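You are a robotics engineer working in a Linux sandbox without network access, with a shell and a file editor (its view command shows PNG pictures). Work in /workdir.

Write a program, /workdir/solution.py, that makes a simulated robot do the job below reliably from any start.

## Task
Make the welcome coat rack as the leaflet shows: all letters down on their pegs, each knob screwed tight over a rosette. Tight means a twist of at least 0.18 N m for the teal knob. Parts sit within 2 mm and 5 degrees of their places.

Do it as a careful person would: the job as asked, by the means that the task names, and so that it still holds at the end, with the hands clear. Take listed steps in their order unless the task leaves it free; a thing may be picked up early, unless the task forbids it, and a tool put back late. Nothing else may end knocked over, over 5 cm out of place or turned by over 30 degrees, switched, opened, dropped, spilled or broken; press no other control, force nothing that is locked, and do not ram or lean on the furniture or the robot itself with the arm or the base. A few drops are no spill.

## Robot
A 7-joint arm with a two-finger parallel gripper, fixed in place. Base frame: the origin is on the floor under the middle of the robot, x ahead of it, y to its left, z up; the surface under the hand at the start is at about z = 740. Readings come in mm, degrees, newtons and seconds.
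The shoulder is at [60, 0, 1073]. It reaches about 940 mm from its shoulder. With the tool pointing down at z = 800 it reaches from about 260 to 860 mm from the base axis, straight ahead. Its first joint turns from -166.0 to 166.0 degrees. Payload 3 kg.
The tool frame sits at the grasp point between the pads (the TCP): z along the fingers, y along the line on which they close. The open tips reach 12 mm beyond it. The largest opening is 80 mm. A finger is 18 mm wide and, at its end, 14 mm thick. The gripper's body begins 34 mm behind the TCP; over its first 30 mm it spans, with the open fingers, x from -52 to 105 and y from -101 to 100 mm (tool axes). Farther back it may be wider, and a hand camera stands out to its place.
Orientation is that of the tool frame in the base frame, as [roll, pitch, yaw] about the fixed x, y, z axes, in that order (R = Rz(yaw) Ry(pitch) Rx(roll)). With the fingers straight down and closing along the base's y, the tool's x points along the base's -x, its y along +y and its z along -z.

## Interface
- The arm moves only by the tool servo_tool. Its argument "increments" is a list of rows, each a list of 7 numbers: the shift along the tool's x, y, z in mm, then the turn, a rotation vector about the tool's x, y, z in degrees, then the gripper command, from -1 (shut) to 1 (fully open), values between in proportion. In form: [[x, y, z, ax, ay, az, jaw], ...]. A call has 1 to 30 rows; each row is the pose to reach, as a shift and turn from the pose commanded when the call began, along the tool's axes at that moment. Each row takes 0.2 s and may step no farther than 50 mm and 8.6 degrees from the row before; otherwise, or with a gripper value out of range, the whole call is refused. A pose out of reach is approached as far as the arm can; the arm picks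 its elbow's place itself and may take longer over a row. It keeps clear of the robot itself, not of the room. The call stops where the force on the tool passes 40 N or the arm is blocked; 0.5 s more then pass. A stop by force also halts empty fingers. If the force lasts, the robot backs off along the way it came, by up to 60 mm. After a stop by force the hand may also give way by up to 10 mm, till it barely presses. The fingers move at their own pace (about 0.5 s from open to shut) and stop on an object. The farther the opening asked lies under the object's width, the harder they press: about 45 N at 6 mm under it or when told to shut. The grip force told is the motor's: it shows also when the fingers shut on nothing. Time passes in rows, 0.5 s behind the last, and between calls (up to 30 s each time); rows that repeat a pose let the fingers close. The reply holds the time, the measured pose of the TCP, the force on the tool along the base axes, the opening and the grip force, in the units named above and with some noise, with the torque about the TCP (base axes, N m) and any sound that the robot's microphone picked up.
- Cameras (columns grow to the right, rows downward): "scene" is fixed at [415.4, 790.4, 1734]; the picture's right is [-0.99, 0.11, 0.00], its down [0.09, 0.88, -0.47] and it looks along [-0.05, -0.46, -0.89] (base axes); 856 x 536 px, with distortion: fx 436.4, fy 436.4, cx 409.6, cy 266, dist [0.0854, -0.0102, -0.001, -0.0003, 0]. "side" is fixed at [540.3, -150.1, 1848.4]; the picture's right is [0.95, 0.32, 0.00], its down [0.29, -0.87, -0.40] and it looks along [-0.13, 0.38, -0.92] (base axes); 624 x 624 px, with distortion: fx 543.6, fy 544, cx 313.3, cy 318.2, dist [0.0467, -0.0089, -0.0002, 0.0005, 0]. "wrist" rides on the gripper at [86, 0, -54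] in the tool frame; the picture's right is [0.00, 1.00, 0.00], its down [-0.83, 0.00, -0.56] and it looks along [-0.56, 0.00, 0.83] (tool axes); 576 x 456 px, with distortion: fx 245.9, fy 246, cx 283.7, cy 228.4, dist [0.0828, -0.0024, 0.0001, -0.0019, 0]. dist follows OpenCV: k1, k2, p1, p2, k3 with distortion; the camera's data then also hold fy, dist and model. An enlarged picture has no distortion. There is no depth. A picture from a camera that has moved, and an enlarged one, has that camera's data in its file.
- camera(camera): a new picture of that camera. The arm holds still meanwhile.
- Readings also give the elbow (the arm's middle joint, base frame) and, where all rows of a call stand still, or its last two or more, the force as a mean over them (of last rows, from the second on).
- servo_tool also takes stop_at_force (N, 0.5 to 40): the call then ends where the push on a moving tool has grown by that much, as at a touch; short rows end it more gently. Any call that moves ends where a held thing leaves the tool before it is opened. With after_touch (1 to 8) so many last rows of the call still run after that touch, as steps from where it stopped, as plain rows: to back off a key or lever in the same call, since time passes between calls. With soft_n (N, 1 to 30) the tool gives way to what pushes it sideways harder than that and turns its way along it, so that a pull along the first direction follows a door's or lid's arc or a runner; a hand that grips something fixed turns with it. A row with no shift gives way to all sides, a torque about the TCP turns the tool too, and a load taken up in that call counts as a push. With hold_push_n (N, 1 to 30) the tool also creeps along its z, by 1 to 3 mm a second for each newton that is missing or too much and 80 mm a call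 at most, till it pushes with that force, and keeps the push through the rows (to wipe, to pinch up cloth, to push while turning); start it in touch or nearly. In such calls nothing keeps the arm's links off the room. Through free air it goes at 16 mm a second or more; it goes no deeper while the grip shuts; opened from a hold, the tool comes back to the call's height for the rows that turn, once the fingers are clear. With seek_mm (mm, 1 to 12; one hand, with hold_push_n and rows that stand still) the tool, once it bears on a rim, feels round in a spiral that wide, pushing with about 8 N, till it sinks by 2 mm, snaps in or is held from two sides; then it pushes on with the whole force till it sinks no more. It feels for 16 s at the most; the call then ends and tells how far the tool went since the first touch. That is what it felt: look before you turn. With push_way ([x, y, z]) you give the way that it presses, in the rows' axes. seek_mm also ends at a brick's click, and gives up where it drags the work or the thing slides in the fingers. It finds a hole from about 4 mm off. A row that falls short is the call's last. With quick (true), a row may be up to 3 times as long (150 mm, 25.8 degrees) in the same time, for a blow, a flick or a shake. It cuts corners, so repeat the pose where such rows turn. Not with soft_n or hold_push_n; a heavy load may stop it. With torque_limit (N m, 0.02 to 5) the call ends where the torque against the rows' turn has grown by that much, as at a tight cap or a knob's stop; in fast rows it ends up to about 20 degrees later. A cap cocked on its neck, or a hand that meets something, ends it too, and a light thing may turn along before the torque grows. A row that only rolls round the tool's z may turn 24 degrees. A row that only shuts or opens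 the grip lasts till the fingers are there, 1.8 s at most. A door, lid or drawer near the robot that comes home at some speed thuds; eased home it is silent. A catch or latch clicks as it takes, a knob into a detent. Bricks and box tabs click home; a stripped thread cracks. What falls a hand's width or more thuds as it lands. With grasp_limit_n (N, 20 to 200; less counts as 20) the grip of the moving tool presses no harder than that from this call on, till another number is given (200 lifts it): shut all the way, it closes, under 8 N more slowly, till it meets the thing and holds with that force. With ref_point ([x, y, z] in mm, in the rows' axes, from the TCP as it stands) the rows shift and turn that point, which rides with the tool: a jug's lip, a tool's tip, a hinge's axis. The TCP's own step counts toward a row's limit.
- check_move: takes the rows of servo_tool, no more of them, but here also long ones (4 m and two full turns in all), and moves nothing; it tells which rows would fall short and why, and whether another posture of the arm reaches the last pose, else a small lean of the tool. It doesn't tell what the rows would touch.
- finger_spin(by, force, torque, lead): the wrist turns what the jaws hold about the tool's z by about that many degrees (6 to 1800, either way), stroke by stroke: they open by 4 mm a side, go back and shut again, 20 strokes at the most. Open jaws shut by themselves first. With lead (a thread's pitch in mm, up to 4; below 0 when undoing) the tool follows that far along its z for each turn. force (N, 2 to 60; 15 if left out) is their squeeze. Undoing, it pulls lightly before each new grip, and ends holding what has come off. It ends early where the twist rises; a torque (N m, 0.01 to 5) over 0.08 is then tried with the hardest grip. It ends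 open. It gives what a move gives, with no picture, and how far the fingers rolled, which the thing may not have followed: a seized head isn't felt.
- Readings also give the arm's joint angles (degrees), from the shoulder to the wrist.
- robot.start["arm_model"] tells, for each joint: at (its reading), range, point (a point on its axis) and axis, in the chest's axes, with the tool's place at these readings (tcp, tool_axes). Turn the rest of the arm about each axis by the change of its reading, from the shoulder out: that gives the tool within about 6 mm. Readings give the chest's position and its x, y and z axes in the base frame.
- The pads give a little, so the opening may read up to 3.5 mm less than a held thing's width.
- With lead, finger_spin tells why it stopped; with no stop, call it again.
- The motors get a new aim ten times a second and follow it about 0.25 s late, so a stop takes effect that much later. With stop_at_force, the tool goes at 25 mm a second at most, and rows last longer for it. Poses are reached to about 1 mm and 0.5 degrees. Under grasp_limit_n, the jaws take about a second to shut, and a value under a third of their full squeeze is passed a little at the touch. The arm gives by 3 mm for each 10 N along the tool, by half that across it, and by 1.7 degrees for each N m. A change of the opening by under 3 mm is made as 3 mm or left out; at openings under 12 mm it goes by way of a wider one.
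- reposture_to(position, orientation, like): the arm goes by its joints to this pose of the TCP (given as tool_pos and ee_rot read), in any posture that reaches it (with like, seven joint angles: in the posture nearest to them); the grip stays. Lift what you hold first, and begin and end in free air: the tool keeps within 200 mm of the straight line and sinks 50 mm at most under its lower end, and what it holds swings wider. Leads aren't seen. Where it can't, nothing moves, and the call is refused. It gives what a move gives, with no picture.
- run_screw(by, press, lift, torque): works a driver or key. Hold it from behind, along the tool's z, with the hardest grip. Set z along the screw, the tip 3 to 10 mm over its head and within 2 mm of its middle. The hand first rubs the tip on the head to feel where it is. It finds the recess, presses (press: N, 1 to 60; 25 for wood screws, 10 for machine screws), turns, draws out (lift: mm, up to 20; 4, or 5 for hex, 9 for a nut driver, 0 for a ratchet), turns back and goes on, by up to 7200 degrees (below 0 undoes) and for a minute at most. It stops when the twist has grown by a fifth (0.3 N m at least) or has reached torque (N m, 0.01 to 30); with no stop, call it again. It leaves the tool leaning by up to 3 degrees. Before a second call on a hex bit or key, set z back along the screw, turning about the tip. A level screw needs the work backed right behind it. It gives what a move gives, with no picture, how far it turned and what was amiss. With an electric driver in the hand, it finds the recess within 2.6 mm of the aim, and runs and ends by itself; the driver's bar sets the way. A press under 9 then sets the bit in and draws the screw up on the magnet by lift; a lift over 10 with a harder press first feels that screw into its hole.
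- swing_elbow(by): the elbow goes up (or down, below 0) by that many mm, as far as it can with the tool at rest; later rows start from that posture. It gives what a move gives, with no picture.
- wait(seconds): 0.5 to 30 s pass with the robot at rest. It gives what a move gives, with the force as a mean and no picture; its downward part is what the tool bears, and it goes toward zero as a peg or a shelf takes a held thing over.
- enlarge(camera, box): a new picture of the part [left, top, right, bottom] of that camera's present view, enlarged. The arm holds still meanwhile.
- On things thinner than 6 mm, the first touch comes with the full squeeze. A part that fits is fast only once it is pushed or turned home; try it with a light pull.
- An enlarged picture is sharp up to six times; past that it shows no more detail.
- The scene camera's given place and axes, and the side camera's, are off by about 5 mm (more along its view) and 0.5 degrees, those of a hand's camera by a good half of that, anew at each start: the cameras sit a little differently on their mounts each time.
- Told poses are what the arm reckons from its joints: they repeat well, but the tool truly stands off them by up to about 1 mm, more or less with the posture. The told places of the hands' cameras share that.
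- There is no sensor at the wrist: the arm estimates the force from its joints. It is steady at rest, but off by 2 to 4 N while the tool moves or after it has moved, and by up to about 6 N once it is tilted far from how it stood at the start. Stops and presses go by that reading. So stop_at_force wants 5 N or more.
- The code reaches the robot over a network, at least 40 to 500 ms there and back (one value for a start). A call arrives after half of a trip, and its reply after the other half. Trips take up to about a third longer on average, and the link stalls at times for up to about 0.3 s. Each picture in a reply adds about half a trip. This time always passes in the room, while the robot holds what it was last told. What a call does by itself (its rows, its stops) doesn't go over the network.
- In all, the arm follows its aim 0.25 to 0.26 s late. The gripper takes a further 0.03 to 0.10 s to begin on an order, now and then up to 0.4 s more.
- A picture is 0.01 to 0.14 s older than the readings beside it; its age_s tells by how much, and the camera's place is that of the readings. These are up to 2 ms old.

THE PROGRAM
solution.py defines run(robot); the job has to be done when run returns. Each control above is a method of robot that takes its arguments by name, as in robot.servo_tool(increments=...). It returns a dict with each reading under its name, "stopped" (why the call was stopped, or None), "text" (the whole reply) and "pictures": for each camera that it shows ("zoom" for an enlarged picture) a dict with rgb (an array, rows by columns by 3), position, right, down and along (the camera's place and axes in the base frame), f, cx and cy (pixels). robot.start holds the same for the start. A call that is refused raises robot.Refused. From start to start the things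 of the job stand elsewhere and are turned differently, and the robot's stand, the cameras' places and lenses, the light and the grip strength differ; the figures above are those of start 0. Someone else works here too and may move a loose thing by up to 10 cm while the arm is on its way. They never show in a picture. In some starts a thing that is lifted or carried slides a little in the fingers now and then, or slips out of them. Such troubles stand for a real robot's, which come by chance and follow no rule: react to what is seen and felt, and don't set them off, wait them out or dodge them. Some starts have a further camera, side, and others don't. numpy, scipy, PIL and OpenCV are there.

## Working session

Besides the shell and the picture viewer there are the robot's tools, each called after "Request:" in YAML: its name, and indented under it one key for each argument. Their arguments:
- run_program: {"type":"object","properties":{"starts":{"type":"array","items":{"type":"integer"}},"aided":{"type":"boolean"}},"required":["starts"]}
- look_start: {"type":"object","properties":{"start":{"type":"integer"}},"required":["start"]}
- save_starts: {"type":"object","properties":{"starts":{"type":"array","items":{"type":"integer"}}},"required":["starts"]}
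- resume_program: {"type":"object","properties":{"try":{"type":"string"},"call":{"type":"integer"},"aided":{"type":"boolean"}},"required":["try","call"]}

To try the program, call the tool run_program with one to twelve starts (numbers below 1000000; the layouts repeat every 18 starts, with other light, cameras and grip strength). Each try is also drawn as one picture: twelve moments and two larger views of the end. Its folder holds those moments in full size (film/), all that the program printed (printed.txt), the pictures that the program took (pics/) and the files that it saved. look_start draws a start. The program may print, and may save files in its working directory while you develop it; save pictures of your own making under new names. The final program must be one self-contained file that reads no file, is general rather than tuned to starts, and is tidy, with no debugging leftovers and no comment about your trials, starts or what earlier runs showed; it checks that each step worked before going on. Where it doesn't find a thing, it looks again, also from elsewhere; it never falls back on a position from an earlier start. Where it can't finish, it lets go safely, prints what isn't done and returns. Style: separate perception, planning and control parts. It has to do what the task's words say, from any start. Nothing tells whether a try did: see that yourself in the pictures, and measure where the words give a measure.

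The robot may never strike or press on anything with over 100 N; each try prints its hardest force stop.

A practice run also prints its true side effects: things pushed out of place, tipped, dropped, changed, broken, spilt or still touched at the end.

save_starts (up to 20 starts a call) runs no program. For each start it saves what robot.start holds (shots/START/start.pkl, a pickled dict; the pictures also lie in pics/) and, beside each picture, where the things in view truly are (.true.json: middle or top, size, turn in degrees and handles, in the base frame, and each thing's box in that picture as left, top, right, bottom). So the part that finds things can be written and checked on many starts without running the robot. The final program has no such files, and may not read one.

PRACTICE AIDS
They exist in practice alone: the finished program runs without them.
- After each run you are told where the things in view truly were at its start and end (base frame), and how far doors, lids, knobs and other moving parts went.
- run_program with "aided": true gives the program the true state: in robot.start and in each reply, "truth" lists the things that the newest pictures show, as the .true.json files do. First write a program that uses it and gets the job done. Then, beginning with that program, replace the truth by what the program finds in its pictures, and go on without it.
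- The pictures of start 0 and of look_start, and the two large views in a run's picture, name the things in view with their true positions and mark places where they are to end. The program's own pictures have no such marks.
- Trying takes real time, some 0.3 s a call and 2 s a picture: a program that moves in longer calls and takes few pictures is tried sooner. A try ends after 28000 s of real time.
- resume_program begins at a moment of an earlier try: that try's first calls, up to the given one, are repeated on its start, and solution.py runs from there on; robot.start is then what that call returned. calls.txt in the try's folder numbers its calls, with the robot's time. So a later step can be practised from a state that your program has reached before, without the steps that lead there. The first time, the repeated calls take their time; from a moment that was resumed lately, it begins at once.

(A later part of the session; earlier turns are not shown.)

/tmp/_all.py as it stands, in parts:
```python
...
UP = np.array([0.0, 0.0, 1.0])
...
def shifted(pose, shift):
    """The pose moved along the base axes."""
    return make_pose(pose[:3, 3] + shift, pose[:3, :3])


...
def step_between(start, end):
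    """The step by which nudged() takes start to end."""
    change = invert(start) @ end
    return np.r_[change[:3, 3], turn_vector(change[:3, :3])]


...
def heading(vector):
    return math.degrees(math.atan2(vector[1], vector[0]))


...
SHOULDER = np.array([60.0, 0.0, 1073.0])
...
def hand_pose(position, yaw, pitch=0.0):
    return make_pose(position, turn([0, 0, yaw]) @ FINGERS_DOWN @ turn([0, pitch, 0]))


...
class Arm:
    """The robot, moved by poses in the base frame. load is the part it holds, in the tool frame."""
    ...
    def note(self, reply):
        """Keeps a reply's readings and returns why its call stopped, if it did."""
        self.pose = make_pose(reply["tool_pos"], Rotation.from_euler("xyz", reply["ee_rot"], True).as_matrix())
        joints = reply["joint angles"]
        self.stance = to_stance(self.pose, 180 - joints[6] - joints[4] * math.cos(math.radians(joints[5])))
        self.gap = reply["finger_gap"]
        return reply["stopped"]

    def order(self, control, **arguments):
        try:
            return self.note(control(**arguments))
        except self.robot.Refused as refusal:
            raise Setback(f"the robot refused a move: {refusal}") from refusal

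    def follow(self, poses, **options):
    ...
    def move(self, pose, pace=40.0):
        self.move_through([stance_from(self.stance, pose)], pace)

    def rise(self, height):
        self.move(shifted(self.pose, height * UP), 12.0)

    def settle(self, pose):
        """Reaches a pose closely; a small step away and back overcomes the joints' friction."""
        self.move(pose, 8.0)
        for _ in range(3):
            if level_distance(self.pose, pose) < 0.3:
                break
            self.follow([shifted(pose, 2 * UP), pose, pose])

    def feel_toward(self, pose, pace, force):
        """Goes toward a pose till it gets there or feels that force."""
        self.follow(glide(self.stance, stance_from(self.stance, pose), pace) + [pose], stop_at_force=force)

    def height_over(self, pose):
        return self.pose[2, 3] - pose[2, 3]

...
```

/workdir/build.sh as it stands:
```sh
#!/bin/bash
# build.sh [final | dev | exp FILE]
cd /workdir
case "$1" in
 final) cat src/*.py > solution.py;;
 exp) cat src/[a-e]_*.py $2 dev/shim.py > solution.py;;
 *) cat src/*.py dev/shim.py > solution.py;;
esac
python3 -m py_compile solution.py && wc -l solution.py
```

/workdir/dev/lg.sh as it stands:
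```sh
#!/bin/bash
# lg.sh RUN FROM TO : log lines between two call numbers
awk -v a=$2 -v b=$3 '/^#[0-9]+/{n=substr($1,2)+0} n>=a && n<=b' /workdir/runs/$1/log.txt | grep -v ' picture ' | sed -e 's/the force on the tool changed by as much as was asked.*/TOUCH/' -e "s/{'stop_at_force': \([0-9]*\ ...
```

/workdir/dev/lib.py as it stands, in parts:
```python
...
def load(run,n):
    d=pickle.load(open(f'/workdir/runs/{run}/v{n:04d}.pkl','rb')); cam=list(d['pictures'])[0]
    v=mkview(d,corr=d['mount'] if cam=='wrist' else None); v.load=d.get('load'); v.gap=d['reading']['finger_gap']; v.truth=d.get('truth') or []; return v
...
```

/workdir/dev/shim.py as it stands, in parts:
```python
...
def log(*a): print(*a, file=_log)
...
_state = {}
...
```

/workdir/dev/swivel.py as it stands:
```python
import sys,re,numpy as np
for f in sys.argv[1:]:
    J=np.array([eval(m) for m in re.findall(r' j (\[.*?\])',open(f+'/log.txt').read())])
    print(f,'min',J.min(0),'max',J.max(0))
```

```bash
cd /workdir && ls dev/exp && sed -n 70,80p runs/012_start5/calls.txt | cut -c1-200; python3 dev/swivel.py runs/011_* runs/012_*; tail -n 30 $(ls -t dev/exp/* | head -1)
```

```text
ctl.py
drag.py
knob.py
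knob2.py
survey.py
70 139.7 s servo_tool
71 146.3 s servo_tool
72 147.4 s servo_tool
73 147.7 s camera
74 149.1 s servo_tool
75 151.4 s servo_tool
76 152.6 s servo_tool
77 153.8 s servo_tool
78 154.9 s servo_tool
79 155.2 s camera
80 156.6 s servo_tool
runs/011_start0 min [ -16  -28  -39   56  -33    2 -135] max [ 79  73  30 164  20  69  68]
runs/011_start14 min [   3  -31  -66   62  -22    5 -166] max [ 99  66  10 159  42  74  69]
runs/012_start10 min [ -18  -38  -64   53  -48    1 -166] max [ 66  74  15 166  56  71  80]
runs/012_start11 min [  30  -99 -107   92 -100   29 -136] max [164  29   2 154  23  92  71]
runs/012_start12 min [ -24  -42  -68   47  -30    5 -183] max [ 88  85   4 159  62  65  67]
runs/012_start13 min [  23  -36  -29   54  -60    4 -157] max [ 90  72  34 161  60  65  88]
runs/012_start2 min [   0  -41 -133   35  -21  -33 -186] max [164  84  39 164 165  71  91]
runs/012_start3 min [  -5  -32  -50   52  -17    2 -121] max [110  80  17 163  54  64  97]
runs/012_start4 min [ 17 -28 -33  57 -20  12 -96] max [ 96  72  27 151  35  69  75]
runs/012_start5 min [  7 -34 -24  86 -48  11 -71] max [ 77  50  41 155   9  68  97]
runs/012_start6 min [   8  -28  -45   41  -27    6 -164] max [116  80  34 155  50  77  95]
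runs/012_start7 min [  15  -28  -54   45  -18    6 -162] max [103  74  16 151  55  73  68]
runs/012_start8 min [  29  -31  -20   43  -48    8 -153] max [ 97  71  51 151  21  86  90]
runs/012_start9 min [ -98  -52  -45   43  -37    8 -108] max [ 95  80 124 153  48  83  91]
def run(robot):
    a=Arm(robot); a.move(shifted(a.pose,(1045-a.pose[2,3])*UP))
    # reach limit in free air, over the letters
    az=52
    a.opening=0
    for pitch in (0,25,45):
        d=turn([0,0,az])[:,0]
        for w in (695,703,708,712,716):
            r=600
            while True:
                H=hand_pose(SHOULDER*[1,1,0]+r*d+[0,0,820],az+350,pitch)
                if WRIST_REACH-spare_reach(H)>w: break
                r+=0.5
            try: a.move(H)
            except Setback as e: log('SB',e)
            log('reach',pitch,w,r,step_between(H,a.pose))
    for name,near,roll,pitch,lean,depth in (('letter O',(463,565),350,30,0,3),('letter C',(595,524),290,20,25,3),('letter W',(499,466),180,0,0,3),('rosette',(472,-226),180,-15,0,3),('letter L',(378,584),180,-20,0,1.5)):
        top=756 if 'letter' in name else 750
        rad=unit(np.r_[np.array(near)-SHOULDER[:2],0])
        c=np.r_[near,top]-rad*(20 if name[-1] in 'OCe' else 0)
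        if name[-1]=='L': c=apply(level_pose(378,584,756,95),[-12,-10,0])
        H=tilted(c,roll,pitch,lean)
        try:
            a.move(shifted(a.pose,(860-a.pose[2,3])*UP)); a.move(shifted(H,100*UP)); a.move(shifted(H,30*UP)); a.look(); log(name,'before',tr(robot,name,near))
            a.move(shifted(H,4*UP)); a.lower(shifted(H,-depth*UP),1,15)
            way=-rad*30
            for k in (1,2):
                a.follow(glide(a.stance,stance_from(a.stance,shifted(H,k*way-depth*UP)),4))
            a.look(); a.rise(40); a.look(); log(name,'after',tr(robot,name,near))
        except Setback as e: log('SB',e)
```

```bash
cd /workdir && dev/lg.sh 012_start11 1 60 200 | grep -v '   fit'
```

```text
#1 t1.9 n6  [252.0 337.0 1045.4] [180.0 0.0 180.0] F [0.1 0.0 -1.3] gap 80.0 j [59 -26 2 150 1 57 60]
#2 t4.6 n10  [248.5 330.3 1044.4] [180.0 0.0 -119.8] F [0.0 0.0 0.4] gap 80.0 j [70 -28 -9 151 -5 57 4]
#5 t8.8 n8  [401.0 99.1 1045.0] [180.0 0.0 -163.7] F [-0.3 1.1 0.0] gap 80.0 j [41 -36 -24 154 -16 60 13]
#7 t11.6 n5  [515.3 85.3 940.4] [179.8 -10.4 -178.8] F [-0.5 0.9 0.2] gap 80.0 j [43 2 -33 136 4 53 6]
#9 t13.4 n4  [488.7 83.2 850.8] [179.7 -28.6 -179.1] F [0.2 0.4 0.4] gap 80.0 j [41 21 -32 128 16 64 -4]
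#11 t17.5 n15  [512.8 194.0 860.9] [179.8 0.3 -89.1] F [0.6 0.2 0.5] gap 80.0 j [38 13 -14 139 7 29 -73]
#13 t24.0 n27  [515.8 -26.8 860.6] [-179.7 -0.1 90.8] F [0.7 0.3 0.5] gap 80.0 j [50 13 -50 145 21 29 71]
#15 t28.7 n17  [406.1 103.5 1044.9] [-179.8 0.0 -163.2] F [0.1 0.7 -0.4] gap 80.0 j [62 -43 -42 152 -30 65 25]
#17 t32.2 n8  [411.9 383.8 1045.9] [-180.0 -0.1 -132.8] F [-0.9 -0.7 0.2] gap 80.0 j [93 -4 -45 126 -4 57 3]
#19 t34.5 n6  [601.9 387.5 1044.1] [179.8 0.0 -144.3] F [-0.3 -0.7 -0.4] gap 80.0 j [74 29 -47 92 23 69 -14]
#21 t37.3 n9  [585.6 106.0 1044.3] [179.9 -0.1 -168.7] F [0.0 0.6 -0.2] gap 80.0 j [78 -1 -66 123 -1 57 1]
#23 t40.0 n8  [591.2 -153.5 1045.5] [-179.9 0.3 164.0] F [1.2 -0.6 -1.1] gap 80.0 j [59 9 -78 120 11 58 -8]
#25 t42.3 n6  [421.1 -157.2 1045.9] [-179.8 -0.1 156.3] F [-0.3 0.4 1.6] gap 80.0 j [30 -39 -50 147 -32 65 26]
   parts [('O' 463 565) ('W' 499 465) ('E' 339 416) ('L' 377 584) ('E' 368 260) ('C' 597 523) ('rosette' 392 -17) ('M' 380 146) ('rosette' 472 -227) ('knob' 559 -250) ('rosette' 367 -212) ('knob' 780 
>> fill W (-168.5 35.0 0.0)
>> approach 
#27 t63.7 n30  [470.8 383.6 1048.0] [-179.9 0.0 5.7] F [-0.4 -0.5 0.0] gap 68.0 j [145 -30 -93 116 -33 66 -120]
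#28 t65.5 n5  [479.6 454.7 1046.4] [-179.8 0.0 29.2] F [-0.7 0.8 0.1] gap 68.0 j [164 -40 -101 102 -42 74 -136]
#29 t67.8 n8  [479.0 455.2 797.7] [-179.9 0.3 29.0] F [-0.2 1.0 0.4] gap 68.0 j [164 -90 -98 105 -92 82 -120]
>> carry_out W seat cost 3.7 from [480. 456. 755. 342.  -0.   0.] to [568. 276. 777. 242.  -0.  -0.] width 56
#31 t69.5 n3  [479.7 455.8 785.0] [-179.9 0.3 29.1] F [0.6 1.1 0.0] gap 68.0 j [164 -94 -98 104 -95 84 -121]
#32 t72.0 n9 f10 [479.9 455.4 754.9] [-179.9 0.3 29.0] F [-0.5 -0.8 0.8] gap 68.0 j [164 -99 -98 103 -100 84 -121]
#33 t73.6 n3  [479.9 455.4 755.1] [179.7 0.3 29.0] F [-0.4 1.1 -0.8] gap 55.4 j [164 -98 -98 103 -100 85 -121]
#34 t75.3 n5  [479.7 455.2 796.7] [179.7 0.3 29.0] F [-0.1 -0.8 -1.3] gap 55.4 j [164 -91 -97 104 -93 84 -120]
>> thread_on 
#35 t76.5 n2  [479.6 455.2 815.6] [179.7 0.3 29.0] F [0.7 0.0 -0.9] gap 55.4 j [164 -88 -97 105 -90 83 -120]
#36 t80.9 n18  [567.6 276.8 814.5] [179.5 0.0 -88.9] F [-0.7 0.9 0.6] gap 55.4 j [140 -81 -101 114 -85 76 -18]
#37 t82.0 n2  [568.0 276.3 800.3] [179.5 0.0 -88.8] F [-0.3 1.3 0.2] gap 55.4 j [140 -81 -103 114 -86 75 -18]
#39 t83.5 n2  [568.4 275.6 794.7] [179.1 -0.3 -89.7] F [1.0 2.0 -0.2] gap 55.4 j [141 -82 -103 113 -86 75 -18]
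#40 t84.9 n3  [569.3 276.4 795.5] [179.2 0.4 -89.7] F [-0.6 0.7 0.8] gap 55.4 j [141 -82 -103 113 -86 74 -18]
#41 t86.2 n3  [569.7 276.3 794.7] [179.1 -0.2 -89.7] F [0.4 1.0 0.3] gap 55.4 j [141 -81 -103 113 -86 75 -18]
#42 t87.5 n3  [568.4 276.1 795.3] [179.5 0.1 -89.2] F [-1.8 -0.4 0.9] gap 55.4 j [141 -81 -103 114 -87 74 -18]
#43 t92.6 n22 f10 [568.9 276.3 776.9] [179.7 0.2 -89.7] F [-0.2 1.8 -0.1] gap 55.4 j [141 -83 -105 113 -89 74 -18] stopped in row 22: TOUCH
#44 t94.1 n3  [568.9 276.3 776.9] [179.7 0.2 -89.7] F [-0.1 2.0 -0.2] gap 68.4 j [141 -83 -105 113 -89 74 -18]
#45 t95.8 n5  [568.8 275.9 818.5] [179.7 0.2 -89.7] F [-1.4 1.1 -0.3] gap 68.4 j [140 -80 -101 114 -85 76 -18]
>> fill E (-103.0 35.0 0.0)
>> approach 
#47 t99.8 n14  [335.1 416.2 819.1] [179.8 -0.1 -3.0] F [-1.0 0.0 -0.1] gap 68.4 j [156 -80 -99 130 -89 77 -71]
#48 t101.0 n2  [335.8 416.8 797.1] [179.9 0.6 -3.1] F [-0.4 -0.2 -0.4] gap 68.4 j [157 -82 -102 129 -91 76 -72]
>> carry_out E seat cost 2.6 from [336. 417. 755. 300.  -0.   0.] to [570. 193. 777. 250.  -0.   0.] width 56
#50 t102.5 n2  [336.6 416.9 784.8] [-179.8 0.2 -3.1] F [-1.0 0.3 0.4] gap 68.4 j [158 -83 -103 129 -92 75 -71]
#51 t105.0 n9 f10 [336.6 417.5 755.5] [179.8 0.0 -3.6] F [0.9 1.3 0.3] gap 68.4 j [159 -84 -107 127 -95 73 -70]
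#52 t106.5 n3  [336.6 417.5 755.5] [179.8 0.0 -3.6] F [1.0 1.4 0.3] gap 55.4 j [159 -84 -107 127 -95 73 -70]
#53 t108.3 n5  [336.4 417.5 797.8] [179.7 0.0 -3.6] F [-1.0 0.0 -1.3] gap 55.4 j [157 -82 -102 129 -91 76 -71]
>> thread_on 
#54 t109.6 n2  [336.7 417.7 815.3] [179.8 0.0 -3.6] F [-1.5 1.4 -0.2] gap 55.4 j [157 -81 -100 130 -89 77 -71]
#55 t113.2 n14  [571.0 192.9 815.1] [179.5 -0.3 -89.1] F [0.4 -0.1 -1.4] gap 55.4 j [128 -79 -101 121 -86 76 -24]
#56 t114.3 n2  [569.7 193.0 799.9] [179.5 -0.3 -89.5] F [0.4 0.4 0.9] gap 55.4 j [128 -80 -103 120 -87 74 -23]
#58 t115.8 n2  [570.3 192.3 795.5] [179.2 0.1 -89.5] F [-1.5 -0.9 1.6] gap 55.4 j [128 -80 -103 120 -87 74 -24]
#59 t120.7 n22 f10 [570.2 192.3 777.6] [179.6 0.4 -89.1] F [-0.9 0.2 1.2] gap 55.4 j [129 -81 -105 120 -89 72 -24] stopped in row 21: TOUCH
#60 t122.2 n3  [570.2 192.3 777.6] [179.6 0.4 -89.1] F [-0.8 0.6 0.6] gap 68.4 j [129 -81 -105 120 -89 72 -24]
```

```bash
cd /workdir && cat > dev/exp/ins.py <<'EOF'
def bare_arm(robot):
    a=Arm.__new__(Arm); a.robot=robot; a.opening=0.0; a.load=None; a.note(robot.start); a.mount=None; _state['arm']=a
    return a
def run(robot):
    a=bare_arm(robot); top=a.pose.copy(); target=shifted(top,-17.8*UP)
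    def up(): a.move(shifted(a.pose,(top[2,3]+3-a.pose[2,3])*UP),4)
    for off,force in (((0,0),25),((0,0),16),((0.8,0),25),((-0.8,0),25),((0,0.8),25),((0,-0.8),25),((1.4,0),25),((0,-1.4),25)):
        t=shifted(target,[*off,0]); a.settle(shifted(t,17.8*UP)); log('TRY',off,force)
        a.feel_toward(shifted(t,-10*UP),1.2,force); log('   height',round(a.height_over(t),1)); up()
    for off in ((0,0),(2,0),(-1.5,2),(0,-3)):
        t=shifted(target,[*off,0]); a.settle(shifted(t,17.8*UP)); log('SEEK',off)
        a.feel_toward(shifted(t,-6*UP),1.2,8); log('   height',round(a.height_over(t),1))
        if a.height_over(t)>3:
            a.follow([a.pose]*5,hold_push_n=20,seek_mm=4); log('   height',round(a.height_over(t),1))
        up()
    a.rise(100)
    hub=hand_pose([435,300,900],heading(np.array([435,300,0])-SHOULDER)+180)
    a.move(hub)
    def repost(pose,like):
        r=a.order(robot.reposture_to,position=pose[:3,3].tolist(),orientation=Rotation.from_matrix(pose[:3,:3]).as_euler('xyz',True).tolist(),like=like)
        log('   miss',step_between(pose,a.pose))
    az=heading(hub[:3,3]-SHOULDER)
    repost(hub,[az+45,10,-50,135,5,40,0]); repost(hub,[az,10,0,135,0,40,0])
    hi=hand_pose([300,300,1045],45+180); repost(hi,[45,-25,0,150,0,55,0])
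    hi=hand_pose([400,-100,1045],-16+180); repost(hi,[-16,-25,0,150,0,55,0])
    hi=hand_pose([480,0,900],330); repost(hi,[0,10,0,130,0,40,-150])
EOF
./build.sh exp dev/exp/ins.py
```

```text
1336 solution.py
```

Request:
resume_program:
  try: "012_start5"
  call: 74
  aided: true

```text
start 5: the program crashed; ended at 190 s after 18 calls; force stops 0; side effects: rack letter2 is still touched; picture: runs/013_start5/film.png
truly, at the start (base frame, mm): blue plank middle [434.0, 376.0, 761.0], turned -44.0 degrees; wooden w letter middle [213.0, 664.0, 748.0], turned 179.0 degrees; wooden e letter middle [7.0, 575.0, 748.0], turned -119.0 degrees; wooden l letter middle [224.0, 365.0, 748.0], turned 149.0 degrees; wooden c letter middle [102.0, 617.0, 748.0], turned 58.0 degrees; wooden o letter middle [247.0, 820.0, 748.0], turned -174.0 degrees; wooden m letter middle [392.0, 751.0, 748.0], turned 71.0 degrees; wooden e letter middle [135.0, 712.0, 748.0], turned 126.0 degrees; gilt rosette middle [312.0, 291.0, 745.0], turned -45.0 degrees; gilt rosette middle [787.0, 257.0, 745.0], turned -96.0 degrees; gilt rosette middle [480.0, 138.0, 745.0], turned 109.0 degrees; teal knob middle [632.0, 62.0, 758.0], turned 107.0 degrees; teal knob middle [551.0, 98.0, 758.0], turned 84.0 degrees; teal knob middle [413.0, 199.0, 758.0], turned 59.0 degrees
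truly, at the end (base frame, mm): blue plank middle [434.0, 377.0, 761.0], turned -44.0 degrees; wooden w letter middle [338.0, 521.0, 770.0], turned -44.0 degrees; wooden e letter middle [385.0, 475.0, 770.0], turned -44.0 degrees; wooden l letter middle [420.0, 442.0, 783.0], turned -44.0 degrees; wooden c letter middle [102.0, 617.0, 748.0], turned 58.0 degrees; wooden o letter middle [247.0, 820.0, 748.0], turned -174.0 degrees; wooden m letter middle [392.0, 751.0, 748.0], turned 71.0 degrees; wooden e letter middle [135.0, 712.0, 748.0], turned 126.0 degrees; gilt rosette middle [312.0, 291.0, 745.0], turned -45.0 degrees; gilt rosette middle [787.0, 257.0, 745.0], turned -96.0 degrees; gilt rosette middle [480.0, 138.0, 745.0], turned 109.0 degrees; teal knob middle [632.0, 62.0, 758.0], turned 107.0 degrees; teal knob middle [551.0, 98.0, 758.0], turned 84.0 degrees; teal knob middle [413.0, 199.0, 758.0], turned 59.0 degrees; coat rack leaflet middle [615.0, 488.0, 873.0], turned -45.0 degrees
Traceback (most recent call last):
  File "solution.py", line 1336, in run
    _run(_Spy(robot))
    ~~~~^^^^^^^^^^^^^
  File "solution.py", line 1261, in run
    a.feel_toward(shifted(t,-10*UP),1.2,force); log('   height',round(a.height_over(t),1)); up()
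                                                                                            ~~^^
  File "solution.py", line 1258, in up
    def up(): a.move(shifted(a.pose,(top[2,3]+3-a.pose[2,3])*UP),4)
              ~~~~~~^^^^^^^^^^^^^^^^^^^^^^^^^^^^^^^^^^^^^^^^^^^^^^^
  File "solution.py", line 1217, in move
    self.move_through([stance_from(self.stance, pose)], pace)
    ~~~~~~~~~~~~~~~~~^^^^^^^^^^^^^^^^^^^^^^^^^^^^^^^^^^^^^^^^
  File "solution.py", line 1214, in move_through
    raise Setback(stopped or "the arm fell short of a pose")
<run_path>.Setback: the arm fell short of a pose
```

```bash
cd /workdir && dev/lg.sh 013_start5 0 100 260
```

```text
#1 t150.2 n2  [411.8 449.4 795.1] [-179.1 0.5 135.6] F [-0.1 0.6 1.6] gap 55.6 j [53 31 -1 121 0 29 96]
TRY (0 0) 25
#2 t153.7 n25 {'stop_at_force': 25} [412.0 449.1 790.8] [-179.3 0.6 135.5] F [-0.9 -0.7 3.6] gap 55.6 j [53 31 -1 121 0 28 97] stopped in row 14: TOUCH
   height 13.7
#3 t155.1 n3  [411.5 449.4 797.6] [-179.2 0.6 135.6] F [-0.3 1.1 -1.8] gap 55.6 j [53 30 -1 121 0 29 97]
#4 t156.2 n2  [411.7 449.4 795.0] [-179.3 0.6 135.6] F [0.0 0.8 -0.5] gap 55.6 j [53 31 -1 121 0 29 97]
TRY (0 0) 16
#5 t161.4 n25 {'stop_at_force': 16} [412.1 448.7 776.4] [-179.1 0.1 135.5] F [0.4 1.3 -0.3] gap 55.6 j [52 33 -1 121 1 27 96] stopped in row 22: TOUCH
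   height -0.7
#6 t163.6 n7  [412.1 449.8 797.6] [-178.8 0.5 135.5] F [0.1 0.6 -0.9] gap 55.6 j [53 30 -1 121 0 30 96]
#7 t164.7 n2  [413.1 448.5 795.4] [-179.5 0.5 135.5] F [-0.8 0.5 0.6] gap 55.6 j [53 30 -1 121 0 29 96]
#8 t166.1 n3  [412.2 448.9 794.6] [-178.7 0.5 135.5] F [0.8 0.4 1.0] gap 55.6 j [53 31 -1 121 0 30 96]
#9 t167.5 n3  [413.0 449.8 794.6] [-179.3 0.5 135.9] F [0.1 1.4 0.4] gap 55.6 j [53 31 -1 121 0 29 96]
#10 t168.8 n3  [413.0 449.0 795.0] [-179.2 0.5 135.4] F [1.4 0.3 0.6] gap 55.6 j [53 31 -1 121 0 29 96]
TRY (0.8 0) 25
#11 t174.8 n25 {'stop_at_force': 25} [412.3 448.9 775.9] [-179.4 0.3 135.6] F [0.1 1.6 1.5] gap 55.6 j [53 33 -1 121 0 27 96] stopped in row 25: TOUCH
   height -1.2
#12 t177.0 n7  [412.4 449.0 797.9] [-179.4 0.3 135.7] F [0.2 1.3 -0.7] gap 55.6 j [53 30 -1 122 0 29 96]
#13 t178.2 n2  [411.6 449.2 794.4] [-179.1 0.7 135.7] F [0.3 1.3 0.5] gap 55.6 j [53 31 -1 121 0 29 96]
#14 t179.5 n3  [410.2 448.9 795.6] [-179.1 0.7 135.7] F [-0.3 0.6 0.5] gap 55.6 j [53 30 -1 121 0 29 97]
#15 t180.9 n3  [411.8 450.3 794.5] [-179.1 0.0 135.2] F [0.3 0.0 0.6] gap 55.6 j [53 31 -1 121 1 29 96]
#16 t182.3 n3  [410.6 448.6 795.2] [-179.1 0.7 135.7] F [1.2 0.5 -0.2] gap 55.6 j [53 30 -1 122 0 29 96]
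TRY (-0.8 0) 25
#17 t188.1 n25 {'stop_at_force': 25} [412.1 449.1 775.8] [-179.5 0.6 135.6] F [-3.0 -6.6 21.5] gap 55.6 j [53 33 -1 121 0 27 96]
   height -1.3
#18 t190.2 n7  [411.7 449.5 789.0] [-179.1 0.7 135.7] F [1.3 0.3 -1.2] gap 55.6 j [53 32 -1 121 0 28 96]
```

```bash
cd /workdir && cat dev/exp/ctl.py; python3 - <<'EOF'
import pickle
d=pickle.load(open('runs/012_start5/v0073.pkl','rb'))
print(d['text']); print(d['reading']['text']); print(d['reading'].keys())
EOF
grep -l "" runs/010_start11/log.txt && sed -n 1,70p runs/010_start11/log.txt | cut -c1-200
```

```text
import pickle
SHOULDER = np.array([60.0, 0.0, 1073.0])
FINGERS_DOWN = turn([180, 0, 0])
def hand_pose(position, yaw, pitch=0.0):
    return make_pose(position, turn([0, 0, yaw]) @ FINGERS_DOWN @ turn([0, pitch, 0]))
def split_turn(pose):
    level = pose[:3, :3] @ FINGERS_DOWN.T
    yaw = math.degrees(math.atan2(level[1, 0] - level[0, 1], level[0, 0] + level[1, 1]))
    roll = (yaw - heading(pose[:3, 3] - SHOULDER) - 45) % 360 + 45
    return roll, turn_vector(turn([0, 0, -yaw]) @ level)
def glide(start, end, pace=40.0, turn_pace=7.5):
    (r0, t0), (r1, t1) = split_turn(start), split_turn(end)
    def at(s):
        p = (1 - s) * start[:3, 3] + s * end[:3, 3]
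        yaw = heading(p - SHOULDER) + (1 - s) * r0 + s * r1
        return make_pose(p, turn([0, 0, yaw]) @ turn((1 - s) * t0 + s * t1) @ FINGERS_DOWN)
    probe = [at(s) for s in np.linspace(0, 1, 9)]
    steps = np.array([step_between(a, b) for a, b in zip(probe, probe[1:])]) * 8
    count = max(np.linalg.norm(steps[:, :3], axis=1).max() / pace, np.linalg.norm(steps[:, 3:], axis=1).max() / turn_pace, 1)
    return [at(s) for s in np.linspace(0, 1, math.ceil(count) + 1)[1:]]
class Arm:
    def __init__(s, robot):
        s.robot = robot; s.opening = 80.0; s.note(robot.start)
    def note(s, r):
        s.last = r
        s.pose = make_pose(r["tool_pos"], Rotation.from_euler("xyz", r["ee_rot"], degrees=True).as_matrix())
        s.gap = r["finger_gap"]; s.force = np.array(r["ft_force"]); return r
    def follow(s, poses, **kw):
        for i in range(0, len(poses), 30):
            rows = [[*map(float, step_between(s.pose, p)), s.opening / 40 - 1] for p in poses[i:i + 30]]
            if s.note(s.robot.servo_tool(increments=rows, **kw))["stopped"]:
                print('   STOP', s.last['stopped']); return False
        return True
    def move(s, pose, pace=40.0, **kw):
        return s.follow(glide(s.pose, pose, pace) + [pose], **kw)
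    def jaws(s, opening):
        s.opening = opening; return s.follow([s.pose] * 3)
    def fix(s, pose):
        for i in range(3):
            if level_distance(s.pose, pose) < 0.3: break
            s.follow([shifted(pose, 2 * UP), pose, pose])
    def snap(s, name, box=None, cam='wrist'):
        r = s.robot.camera(camera=cam) if box is None else s.robot.enlarge(camera=cam, box=box)
        r = dict(r); r['reading'] = {k: v for k, v in s.last.items() if k != 'pictures'}
        pickle.dump(r, open(name + '.pkl', 'wb')); return r
    def show(s, t):
        l = s.last
        print(t, l['tool_pos'], l['ee_rot'], 'F', l['ft_force'], 'M', l['moment'], l['finger_gap'], l['grip_force'], 'j', l['joint angles'], [x for x in l['text'].split('\n')[9:] if not any(k in x for k in ('chest', 'joints allow', 'elbow', 'so far', 'joint angles'))])
taken
time: 147.4
tool_pos: [412.2, 448.2, 799.6]
ee_rot: [-179.5, 0.2, 135.6]
ft_force: [-0.5, 0.4, 0.9]
moment: [-0.03, -0.14, 0.19]
finger_gap: 55.6
grip_force: 30.0
joint angles: [52.5, 29.8, -0.6, 121.8, 0.4, 29.0, 96.0]
elbow: [199.9, 181.0, 1306.1]
joints allow a turn about the tool's z of: [60.0, -340.0]
chest position: [-0.0, -0.2, 1073.0]
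chest axes: [[1.0, 0.0, 0.0], [0.0, 1.0, 0.0], [0.0, 0.0, 1.0]]
dict_keys(['stopped', 'text', 'time', 'tool_pos', 'ee_rot', 'ft_force', 'moment', 'finger_gap', 'grip_force', 'joint angles', 'elbow', "joints allow a turn about the tool's z of", 'chest position', 'chest axes', 'truth'])
runs/010_start11/log.txt
#1 t1.2 servo n3  [252.2, 337.2, 1045.5] [180.0, 0.0, 180.0] F [-0.1, 0.0, 0.2] gap 80.0 j [59, -26, 2, 150, 1, 57, 60]
#2 t8.1 servo n30  [500.0, 576.0, 851.6] [180.0, 0.1, 9.7] F [-0.5, 1.4, 0.1] gap 0.0 j [47, 46, 8, 82, -7, 52, -134]
#3 t10.0 servo n6  [540.9, 615.5, 820.3] [179.8, -0.2, 42.0] F [-0.4, -0.2, 0.0] gap 0.0 j [45, 63, 13, 57, -13, 61, -165]
reach 0 695 781.5 [-0.4   0.09 -0.3  -0.2   0.2   0.  ]
#4 t11.2 servo n2  [545.9, 622.2, 819.5] [179.9, 0.2, 42.0] F [-0.4, 1.6, 0.5] gap 0.0 j [46, 67, 13, 50, -13, 64, -166]
reach 0 703 789.5 [-0.08 -0.16  0.5  -0.1  -0.2  -0.  ]
#5 t12.3 servo n2  [549.8, 626.1, 819.9] [-179.6, 0.1, 42.0] F [-0.8, 1.7, 0.4] gap 0.0 j [46, 69, 13, 46, -13, 66, -166]
reach 0 708 795.0 [ 0.01  0.51  0.1   0.4  -0.1   0.  ]
#6 t13.4 servo n2  [552.3, 629.4, 820.5] [179.9, -0.3, 42.0] F [0.9, 0.4, 0.1] gap 0.0 j [46, 70, 13, 44, -13, 67, -166]
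reach 0 712 799.0 [ 0.14  0.42 -0.5  -0.1   0.3   0.  ]
#7 t14.6 servo n2  [553.8, 633.7, 820.2] [179.9, 0.2, 41.9] F [0.2, 0.8, 0.7] gap 0.0 j [48, 75, 12, 34, -13, 71, -167]
reach 0 716 803.0 [ 0.19 -1.07 -0.2  -0.1  -0.2   0.1 ]
#8 t16.4 servo n5  [586.2, 672.5, 820.0] [179.9, -25.0, 42.0] F [0.4, 1.0, 0.6] gap 0.0 j [48, 68, 8, 56, -20, 33, -158]
reach 25 695 854.0 [ 0.01  0.63  0.   -0.1   0.    0.  ]
#9 t17.5 servo n2  [590.5, 679.8, 820.4] [179.9, -25.0, 41.9] F [1.0, 0.6, 0.5] gap 0.0 j [48, 71, 8, 50, -19, 35, -159]
reach 25 703 862.0 [ 0.36 -0.53 -0.27 -0.14 -0.    0.09]
#10 t18.7 servo n2  [593.8, 682.6, 819.3] [-179.6, -25.1, 42.2] F [0.4, -0.4, -0.1] gap 0.0 j [48, 73, 9, 47, -19, 36, -161]
reach 25 708 867.0 [-0.65  0.46  0.47  0.48  0.1  -0.18]
#11 t19.8 servo n2  [596.1, 687.0, 819.7] [179.9, -25.0, 41.9] F [0.2, -0.3, 0.2] gap 0.0 j [49, 76, 9, 42, -19, 39, -161]
reach 25 712 871.0 [ 0.17 -0.57  0.41 -0.14 -0.    0.09]
#12 t21.0 servo n2  [598.5, 688.5, 820.1] [179.9, -25.0, 42.0] F [0.1, -0.1, 1.6] gap 0.0 j [49, 78, 9, 38, -18, 41, -162]
reach 25 716 875.0 [-0.71  0.61 -0.44 -0.1   0.    0.  ]
#13 t22.5 servo n4  [603.4, 696.1, 820.1] [-179.7, -45.0, 41.8] F [-0.3, -1.3, 0.2] gap 0.0 j [53, 73, -4, 55, -26, 9, -144]
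reach 45 695 882.5 [ 0.43 -0.45  0.29  0.16  0.    0.14]
#14 t23.7 servo n2  [608.5, 701.1, 820.5] [-179.8, -44.9, 41.8] F [-1.1, 0.0, 0.5] gap 0.0 j [52, 76, -2, 50, -26, 11, -146]
reach 45 703 890.5 [ 0.19  0.63 -0.52  0.06 -0.1   0.14]
#15 t24.8 servo n2  [611.4, 706.5, 819.6] [179.5, -44.9, 42.3] F [-1.3, -0.8, -1.2] gap 0.0 j [52, 78, -2, 45, -25, 14, -148]
reach 45 708 895.5 [ 0.15 -0.57  0.72 -0.29 -0.1  -0.21]
#16 t26.0 servo n2  [614.2, 708.9, 820.1] [-179.7, -45.0, 41.8] F [-0.9, -0.8, 0.0] gap 0.0 j [51, 80, 0, 42, -24, 15, -149]
reach 45 712 900.0 [-0.02  0.3  -0.16  0.16  0.    0.14]
#17 t27.2 servo n2  [616.1, 712.3, 820.2] [-179.9, -45.3, 42.0] F [-0.2, 0.5, 0.3] gap 0.0 j [51, 83, 0, 37, -24, 17, -150]
reach 45 716 904.0 [-0.13 -0.26 -0.41  0.1   0.3  -0.  ]
#18 t28.4 servo n2  [616.8, 713.1, 860.4] [-179.9, -45.4, 42.0] F [-1.2, 0.1, 0.1] gap 0.0 j [51, 75, 0, 46, -25, 16, -149]
#19 t30.6 servo n7  [452.1, 548.6, 871.4] [179.9, -29.8, 44.7] F [-0.7, 1.4, 0.4] gap 0.0 j [54, 31, -3, 117, -36, 3, -138]
#20 t32.0 servo n3  [453.0, 550.0, 801.4] [179.8, -30.0, 44.6] F [-1.3, -0.2, 1.0] gap 0.0 j [60, 42, -11, 113, -39, -4, -131]
#21 picture {'camera': 'wrist'}
letter O before None
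#22 t33.5 servo n2  [452.1, 549.7, 775.7] [179.8, -30.1, 44.6] F [-0.7, 0.0, 0.4] gap 0.0 j [63, 45, -14, 111, -39, -7, -130]
#23 t36.0 servo n9 {'stop_at_force': 15} [452.9, 549.8, 770.8] [-179.5, -29.9, 44.3] F [-0.7, 0.3, 6.8] gap 0.0 j [62, 46, -13, 110, -39, -7, -130]
#24 t38.3 servo n8  [435.3, 525.2, 765.0] [180.0, -29.9, 44.6] F [1.2, 1.1, -0.1] gap 0.0 j [68, 45, -20, 116, -38, -12, -127]
#25 t40.6 servo n8  [416.5, 501.6, 768.7] [180.0, -29.9, 44.6] F [0.1, 0.6, -0.3] gap 0.0 j [74, 44, -26, 123, -37, -17, -126]
#26 picture {'camera': 'wrist'}
#27 t42.7 servo n5  [416.8, 501.0, 808.7] [180.0, -29.9, 44.6] F [-1.0, 0.3, -0.9] gap 0.0 j [72, 36, -23, 125, -40, -12, -127]
#28 picture {'camera': 'wrist'}
letter O after None
#29 t44.4 servo n3  [416.9, 501.2, 860.4] [180.0, -29.9, 44.6] F [0.0, 0.2, -0.4] gap 0.0 j [67, 27, -17, 129, -32, -6, -138]
#30 t47.5 servo n12  [586.0, 514.6, 876.4] [-154.9, -20.4, -25.9] F [0.4, 1.8, -0.2] gap 0.0 j [58, 39, -16, 105, -11, 7, -99]
#31 t48.9 servo n3  [585.7, 516.2, 804.3] [-154.9, -19.8, -25.4] F [0.2, 0.5, 0.7] gap 0.0 j [58, 49, -15, 102, -7, 1, -101]
#32 picture {'camera': 'wrist'}
letter C before None
#33 t50.4 servo n2  [586.2, 515.2, 779.3] [-155.1, -20.3, -25.9] F [-1.4, 1.1, 0.8] gap 0.0 j [59, 52, -16, 100, -7, 0, -100]
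#34 t52.9 servo n9 {'stop_at_force': 15} [586.2, 516.1, 774.1] [-154.8, -19.8, -25.5] F [0.1, -0.8, 3.2] gap 0.0 j [58, 53, -15, 99, -7, -1, -100]
#35 t55.2 servo n8  [564.7, 493.7, 772.3] [-155.2, -20.0, -25.8] F [-2.0, 0.5, 4.4] gap 0.0 j [60, 50, -17, 107, -7, -4, -99]
#36 t57.5 servo n8  [544.7, 474.1, 770.7] [-155.2, -20.1, -25.3] F [0.8, 1.1, 0.2] gap 0.0 j [62, 48, -19, 113, -8, -8, -98]
#37 picture {'camera': 'wrist'}
#38 t59.6 servo n5  [543.6, 473.5, 810.8] [-155.2, -20.1, -25.3] F [-0.8, -0.1, -1.0] gap 0.0 j [63, 42, -19, 116, -9, -5, -99]
#39 picture {'camera': 'wrist'}
letter C after None
#40 t61.3 servo n3  [543.3, 473.8, 860.6] [-155.2, -20.1, -25.3] F [0.8, 1.1, 0.1] gap 0.0 j [63, 35, -20, 118, -11, -1, -99]
#41 t65.8 servo n19  [500.1, 465.9, 868.2] [179.9, 0.0, -133.5] F [-0.5, 0.7, -0.1] gap 0.0 j [80, 37, -37, 105, 30, 47, -18]
#42 t67.1 servo n3  [498.9, 466.5, 797.9] [179.9, 0.0, -133.4] F [-1.5, 0.0, -0.4] gap 0.0 j [76, 44, -31, 104, 34, 41, -21]
#43 picture {'camera': 'wrist'}
letter W before None
#44 t68.6 servo n2  [498.8, 465.9, 772.7] [179.9, 0.0, -132.9] F [-0.6, 0.7, -0.8] gap 0.0 j [76, 48, -30, 103, 36, 39, -22]
#45 t71.1 servo n9 {'stop_at_force': 15} [499.1, 465.4, 765.6] [179.9, 0.0, -133.5] F [-0.7, -0.3, 0.7] gap 0.0 j [75, 48, -30, 103, 36, 39, -22]
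#46 t73.5 servo n8  [478.2, 444.8, 765.8] [179.9, 0.1, -133.4] F [-0.3, 1.0, -1.1] gap 0.0 j [77, 45, -30, 110, 37, 35, -24]
#47 t75.8 servo n8  [457.8, 421.7, 765.5] [-179.8, 0.0, -133.1] F [-1.1, 0.4, -0.1] gap 0.0 j [78, 41, -29, 117, 37, 32, -25]
#48 picture {'camera': 'wrist'}
#49 t77.9 servo n5  [457.9, 421.9, 805.3] [-179.7, 0.0, -133.1] F [-0.7, -0.1, 0.1] gap 0.0 j [82, 36, -34, 118, 34, 35, -23]
#50 picture {'camera': 'wrist'}
```

```bash
cd /workdir && cat runs/01[12]_*/log.txt | grep 'measured one' | grep -v 'stopped in row' | cut -c1-300 | sed -e 's/.*j \[[^]]*\]//' | sort | uniq -c | sort -rn | head; cat runs/01[12]_*/log.txt | grep 'stopped in row' | sed -e 's/.*stopped in row [0-9]*//' | cut -c1-200| sed -e 's/[0-9.]\+/N/g' | sort | uniq -c | sort -rn | head -20; grep -n "40\|40 N" runs/012_start10/printed.txt; grep -n -B3 -A1 'passed\|40 N' runs/012_start10/log.txt | cut -c1-260
```

```text
    159 : the force on the tool changed by as much as was asked; the commanded pose now lies on the row's line, as far along as the tool got
     16 : the arm was blocked (forearm on something outside); the commanded pose is now the measured one
     10 : the arm was blocked; the commanded pose is now the measured one
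      1 : the force on the tool passed its limit at N N (the readings are from after the stop); the commanded pose is now the measured one
311-#199 t352.2 servo n3  [514.7, 75.0, 802.3] [179.8, -0.7, -164.7] F [0.5, -1.2, -0.9] gap 45.4 j [40, 21, -27, 142, 26, 22, -25]
312-#200 t353.5 servo n3  [515.1, 75.7, 801.6] [179.7, -1.3, -164.7] F [1.0, -0.5, 0.2] gap 45.4 j [40, 21, -27, 142, 26, 22, -24]
313-#201 t359.0 servo n25 {'stop_at_force': 10.0} [515.5, 76.3, 777.3] [179.8, -0.8, -164.1] F [-1.4, -1.0, 1.2] gap 45.4 j [37, 25, -22, 141, 30, 19, -28] stopped in row 24: the force on the tool changed by as much as was asked; the commanded pose now lies on
314:#202 t359.9 servo n3  [515.6, 75.9, 777.5] [179.8, -0.8, -164.2] F [1.0, -0.3, -0.7] gap 57.2 j [37, 25, -22, 141, 30, 19, -28] stopped in row 1: the force on the tool passed its limit at 40 N (the readings are from after the stop); the commanded pose is n
315-#203 t361.5 servo n5  [515.4, 75.8, 819.3] [179.8, -0.8, -164.2] F [0.4, -0.4, -0.2] gap 59.0 j [42, 18, -29, 143, 22, 24, -22]
```

```bash
cd /workdir && cat > dev/exp/ins.py <<'EOF'
class TArm(Arm):
    def follow(self, poses, **options):
        for first in range(0, len(poses), 30):
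            rows = [[*step_between(self.aim, pose).tolist(), self.opening / 40 - 1] for pose in poses[first:first + 30]]
            stopped = self.order(self.robot.servo_tool, increments=rows, **options)
            self.aim = poses[first:first + 30][-1]
            if 'hold_push_n' in options or 'soft_n' in options: self.aim = self.pose
            elif stopped: self.aim = shifted(self.aim, self.height_over(self.aim) * UP)
            if stopped: return stopped
def bare_arm(robot):
    a=TArm.__new__(TArm); a.robot=robot; a.opening=0.0; a.load=None; a.note(robot.start); a.mount=None; _state['arm']=a; a.aim=a.pose
    return a
def run(robot):
    a=bare_arm(robot); target=shifted(a.pose,-17.8*UP); target[:2,3]=412.0,449.3
    def err(t): return np.r_[(a.pose-t)[:3,3], step_between(t,a.pose)[3:]]
    def line(t,h0,h1,pace): return [shifted(t,h*UP) for h in np.linspace(h0,h1,int(abs(h1-h0)/pace)+2)[1:]]+[shifted(t,h1*UP)]
    for k in range(5):
        a.follow([shifted(target,h*UP) for h in (22,26,26,24,22,20,18,18)]); log('  e',err(shifted(target,18*UP)))
    for k in range(3):
        a.follow([shifted(target,18*UP)]*3); log('  still e',err(shifted(target,18*UP)))
    def up(t): a.follow(line(t,a.height_over(t),22,4))
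    for off in ((0,0),(0,0.6),(1.5,0),(-1.5,2),(0,-3)):
        t=shifted(target,[*off,0]); up(t); log('SEEK',off)
        a.follow(line(t,22,-6,1.2),stop_at_force=10); log('   height',round(a.height_over(t),1),err(target))
        if a.height_over(t)>3:
            a.follow([a.aim]*5,hold_push_n=15,seek_mm=4); log('   height',round(a.height_over(t),1),err(target))
        a.follow(line(a.aim,0,22-a.height_over(t),4))
    for off in ((0,0.6),(1.2,0),(-1.2,0),(0,-1.4)):
        t=shifted(target,[*off,0]); up(t); log('SOFT',off)
        a.follow(line(t,22,-6,1.2),stop_at_force=20,soft_n=2); log('   height',round(a.height_over(t),1),err(target))
        a.follow(line(a.aim,0,22-a.height_over(t),4))
    a.follow(line(a.aim,0,100,20))
    hub=hand_pose([435,300,900],heading(np.array([435,300,0])-SHOULDER)+180)
    a.move(hub)
    def repost(pose,like):
        r=a.order(robot.reposture_to,position=pose[:3,3].tolist(),orientation=Rotation.from_matrix(pose[:3,:3]).as_euler('xyz',True).tolist(),like=like)
        log('   miss',step_between(pose,a.pose))
    az=heading(hub[:3,3]-SHOULDER)
    repost(hub,[az+45,10,-50,135,5,40,0]); repost(hub,[az,10,0,135,0,40,0])
    hi=hand_pose([300,300,1045],45+180); repost(hi,[45,-25,0,150,0,55,0])
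    hi=hand_pose([400,-100,1045],-16+180); repost(hi,[-16,-25,0,150,0,55,0])
    hi=hand_pose([480,0,900],330); repost(hi,[0,10,0,130,0,40,-150])
EOF
./build.sh exp dev/exp/ins.py
```

```text
1352 solution.py
```

Request:
resume_program:
  try: "012_start5"
  call: 74
  aided: true

```text
start 5: the program ran to its end; ended at 277 s after 47 calls; force stops 0; side effects: rack letter2 is still touched; picture: runs/014_start5/film.png
truly, at the start (base frame, mm): blue plank middle [434.0, 376.0, 761.0], turned -44.0 degrees; wooden w letter middle [213.0, 664.0, 748.0], turned 179.0 degrees; wooden e letter middle [7.0, 575.0, 748.0], turned -119.0 degrees; wooden l letter middle [224.0, 365.0, 748.0], turned 149.0 degrees; wooden c letter middle [102.0, 617.0, 748.0], turned 58.0 degrees; wooden o letter middle [247.0, 820.0, 748.0], turned -174.0 degrees; wooden m letter middle [392.0, 751.0, 748.0], turned 71.0 degrees; wooden e letter middle [135.0, 712.0, 748.0], turned 126.0 degrees; gilt rosette middle [312.0, 291.0, 745.0], turned -45.0 degrees; gilt rosette middle [787.0, 257.0, 745.0], turned -96.0 degrees; gilt rosette middle [480.0, 138.0, 745.0], turned 109.0 degrees; teal knob middle [632.0, 62.0, 758.0], turned 107.0 degrees; teal knob middle [551.0, 98.0, 758.0], turned 84.0 degrees; teal knob middle [413.0, 199.0, 758.0], turned 59.0 degrees
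truly, at the end (base frame, mm): blue plank middle [432.0, 375.0, 761.0], turned -44.0 degrees; wooden w letter middle [335.0, 517.0, 770.0], turned -44.0 degrees; wooden e letter middle [383.0, 473.0, 770.0], turned -43.0 degrees; wooden l letter middle [470.0, 6.0, 896.0], turned 150.0 degrees; wooden c letter middle [102.0, 617.0, 748.0], turned 58.0 degrees; wooden o letter middle [247.0, 820.0, 748.0], turned -174.0 degrees; wooden m letter middle [392.0, 751.0, 748.0], turned 71.0 degrees; wooden e letter middle [135.0, 712.0, 748.0], turned 126.0 degrees; gilt rosette middle [312.0, 291.0, 745.0], turned -45.0 degrees; gilt rosette middle [787.0, 257.0, 745.0], turned -96.0 degrees; gilt rosette middle [480.0, 138.0, 745.0], turned 109.0 degrees; teal knob middle [632.0, 62.0, 758.0], turned 107.0 degrees; teal knob middle [551.0, 98.0, 758.0], turned 84.0 degrees; teal knob middle [413.0, 199.0, 758.0], turned 59.0 degrees
```

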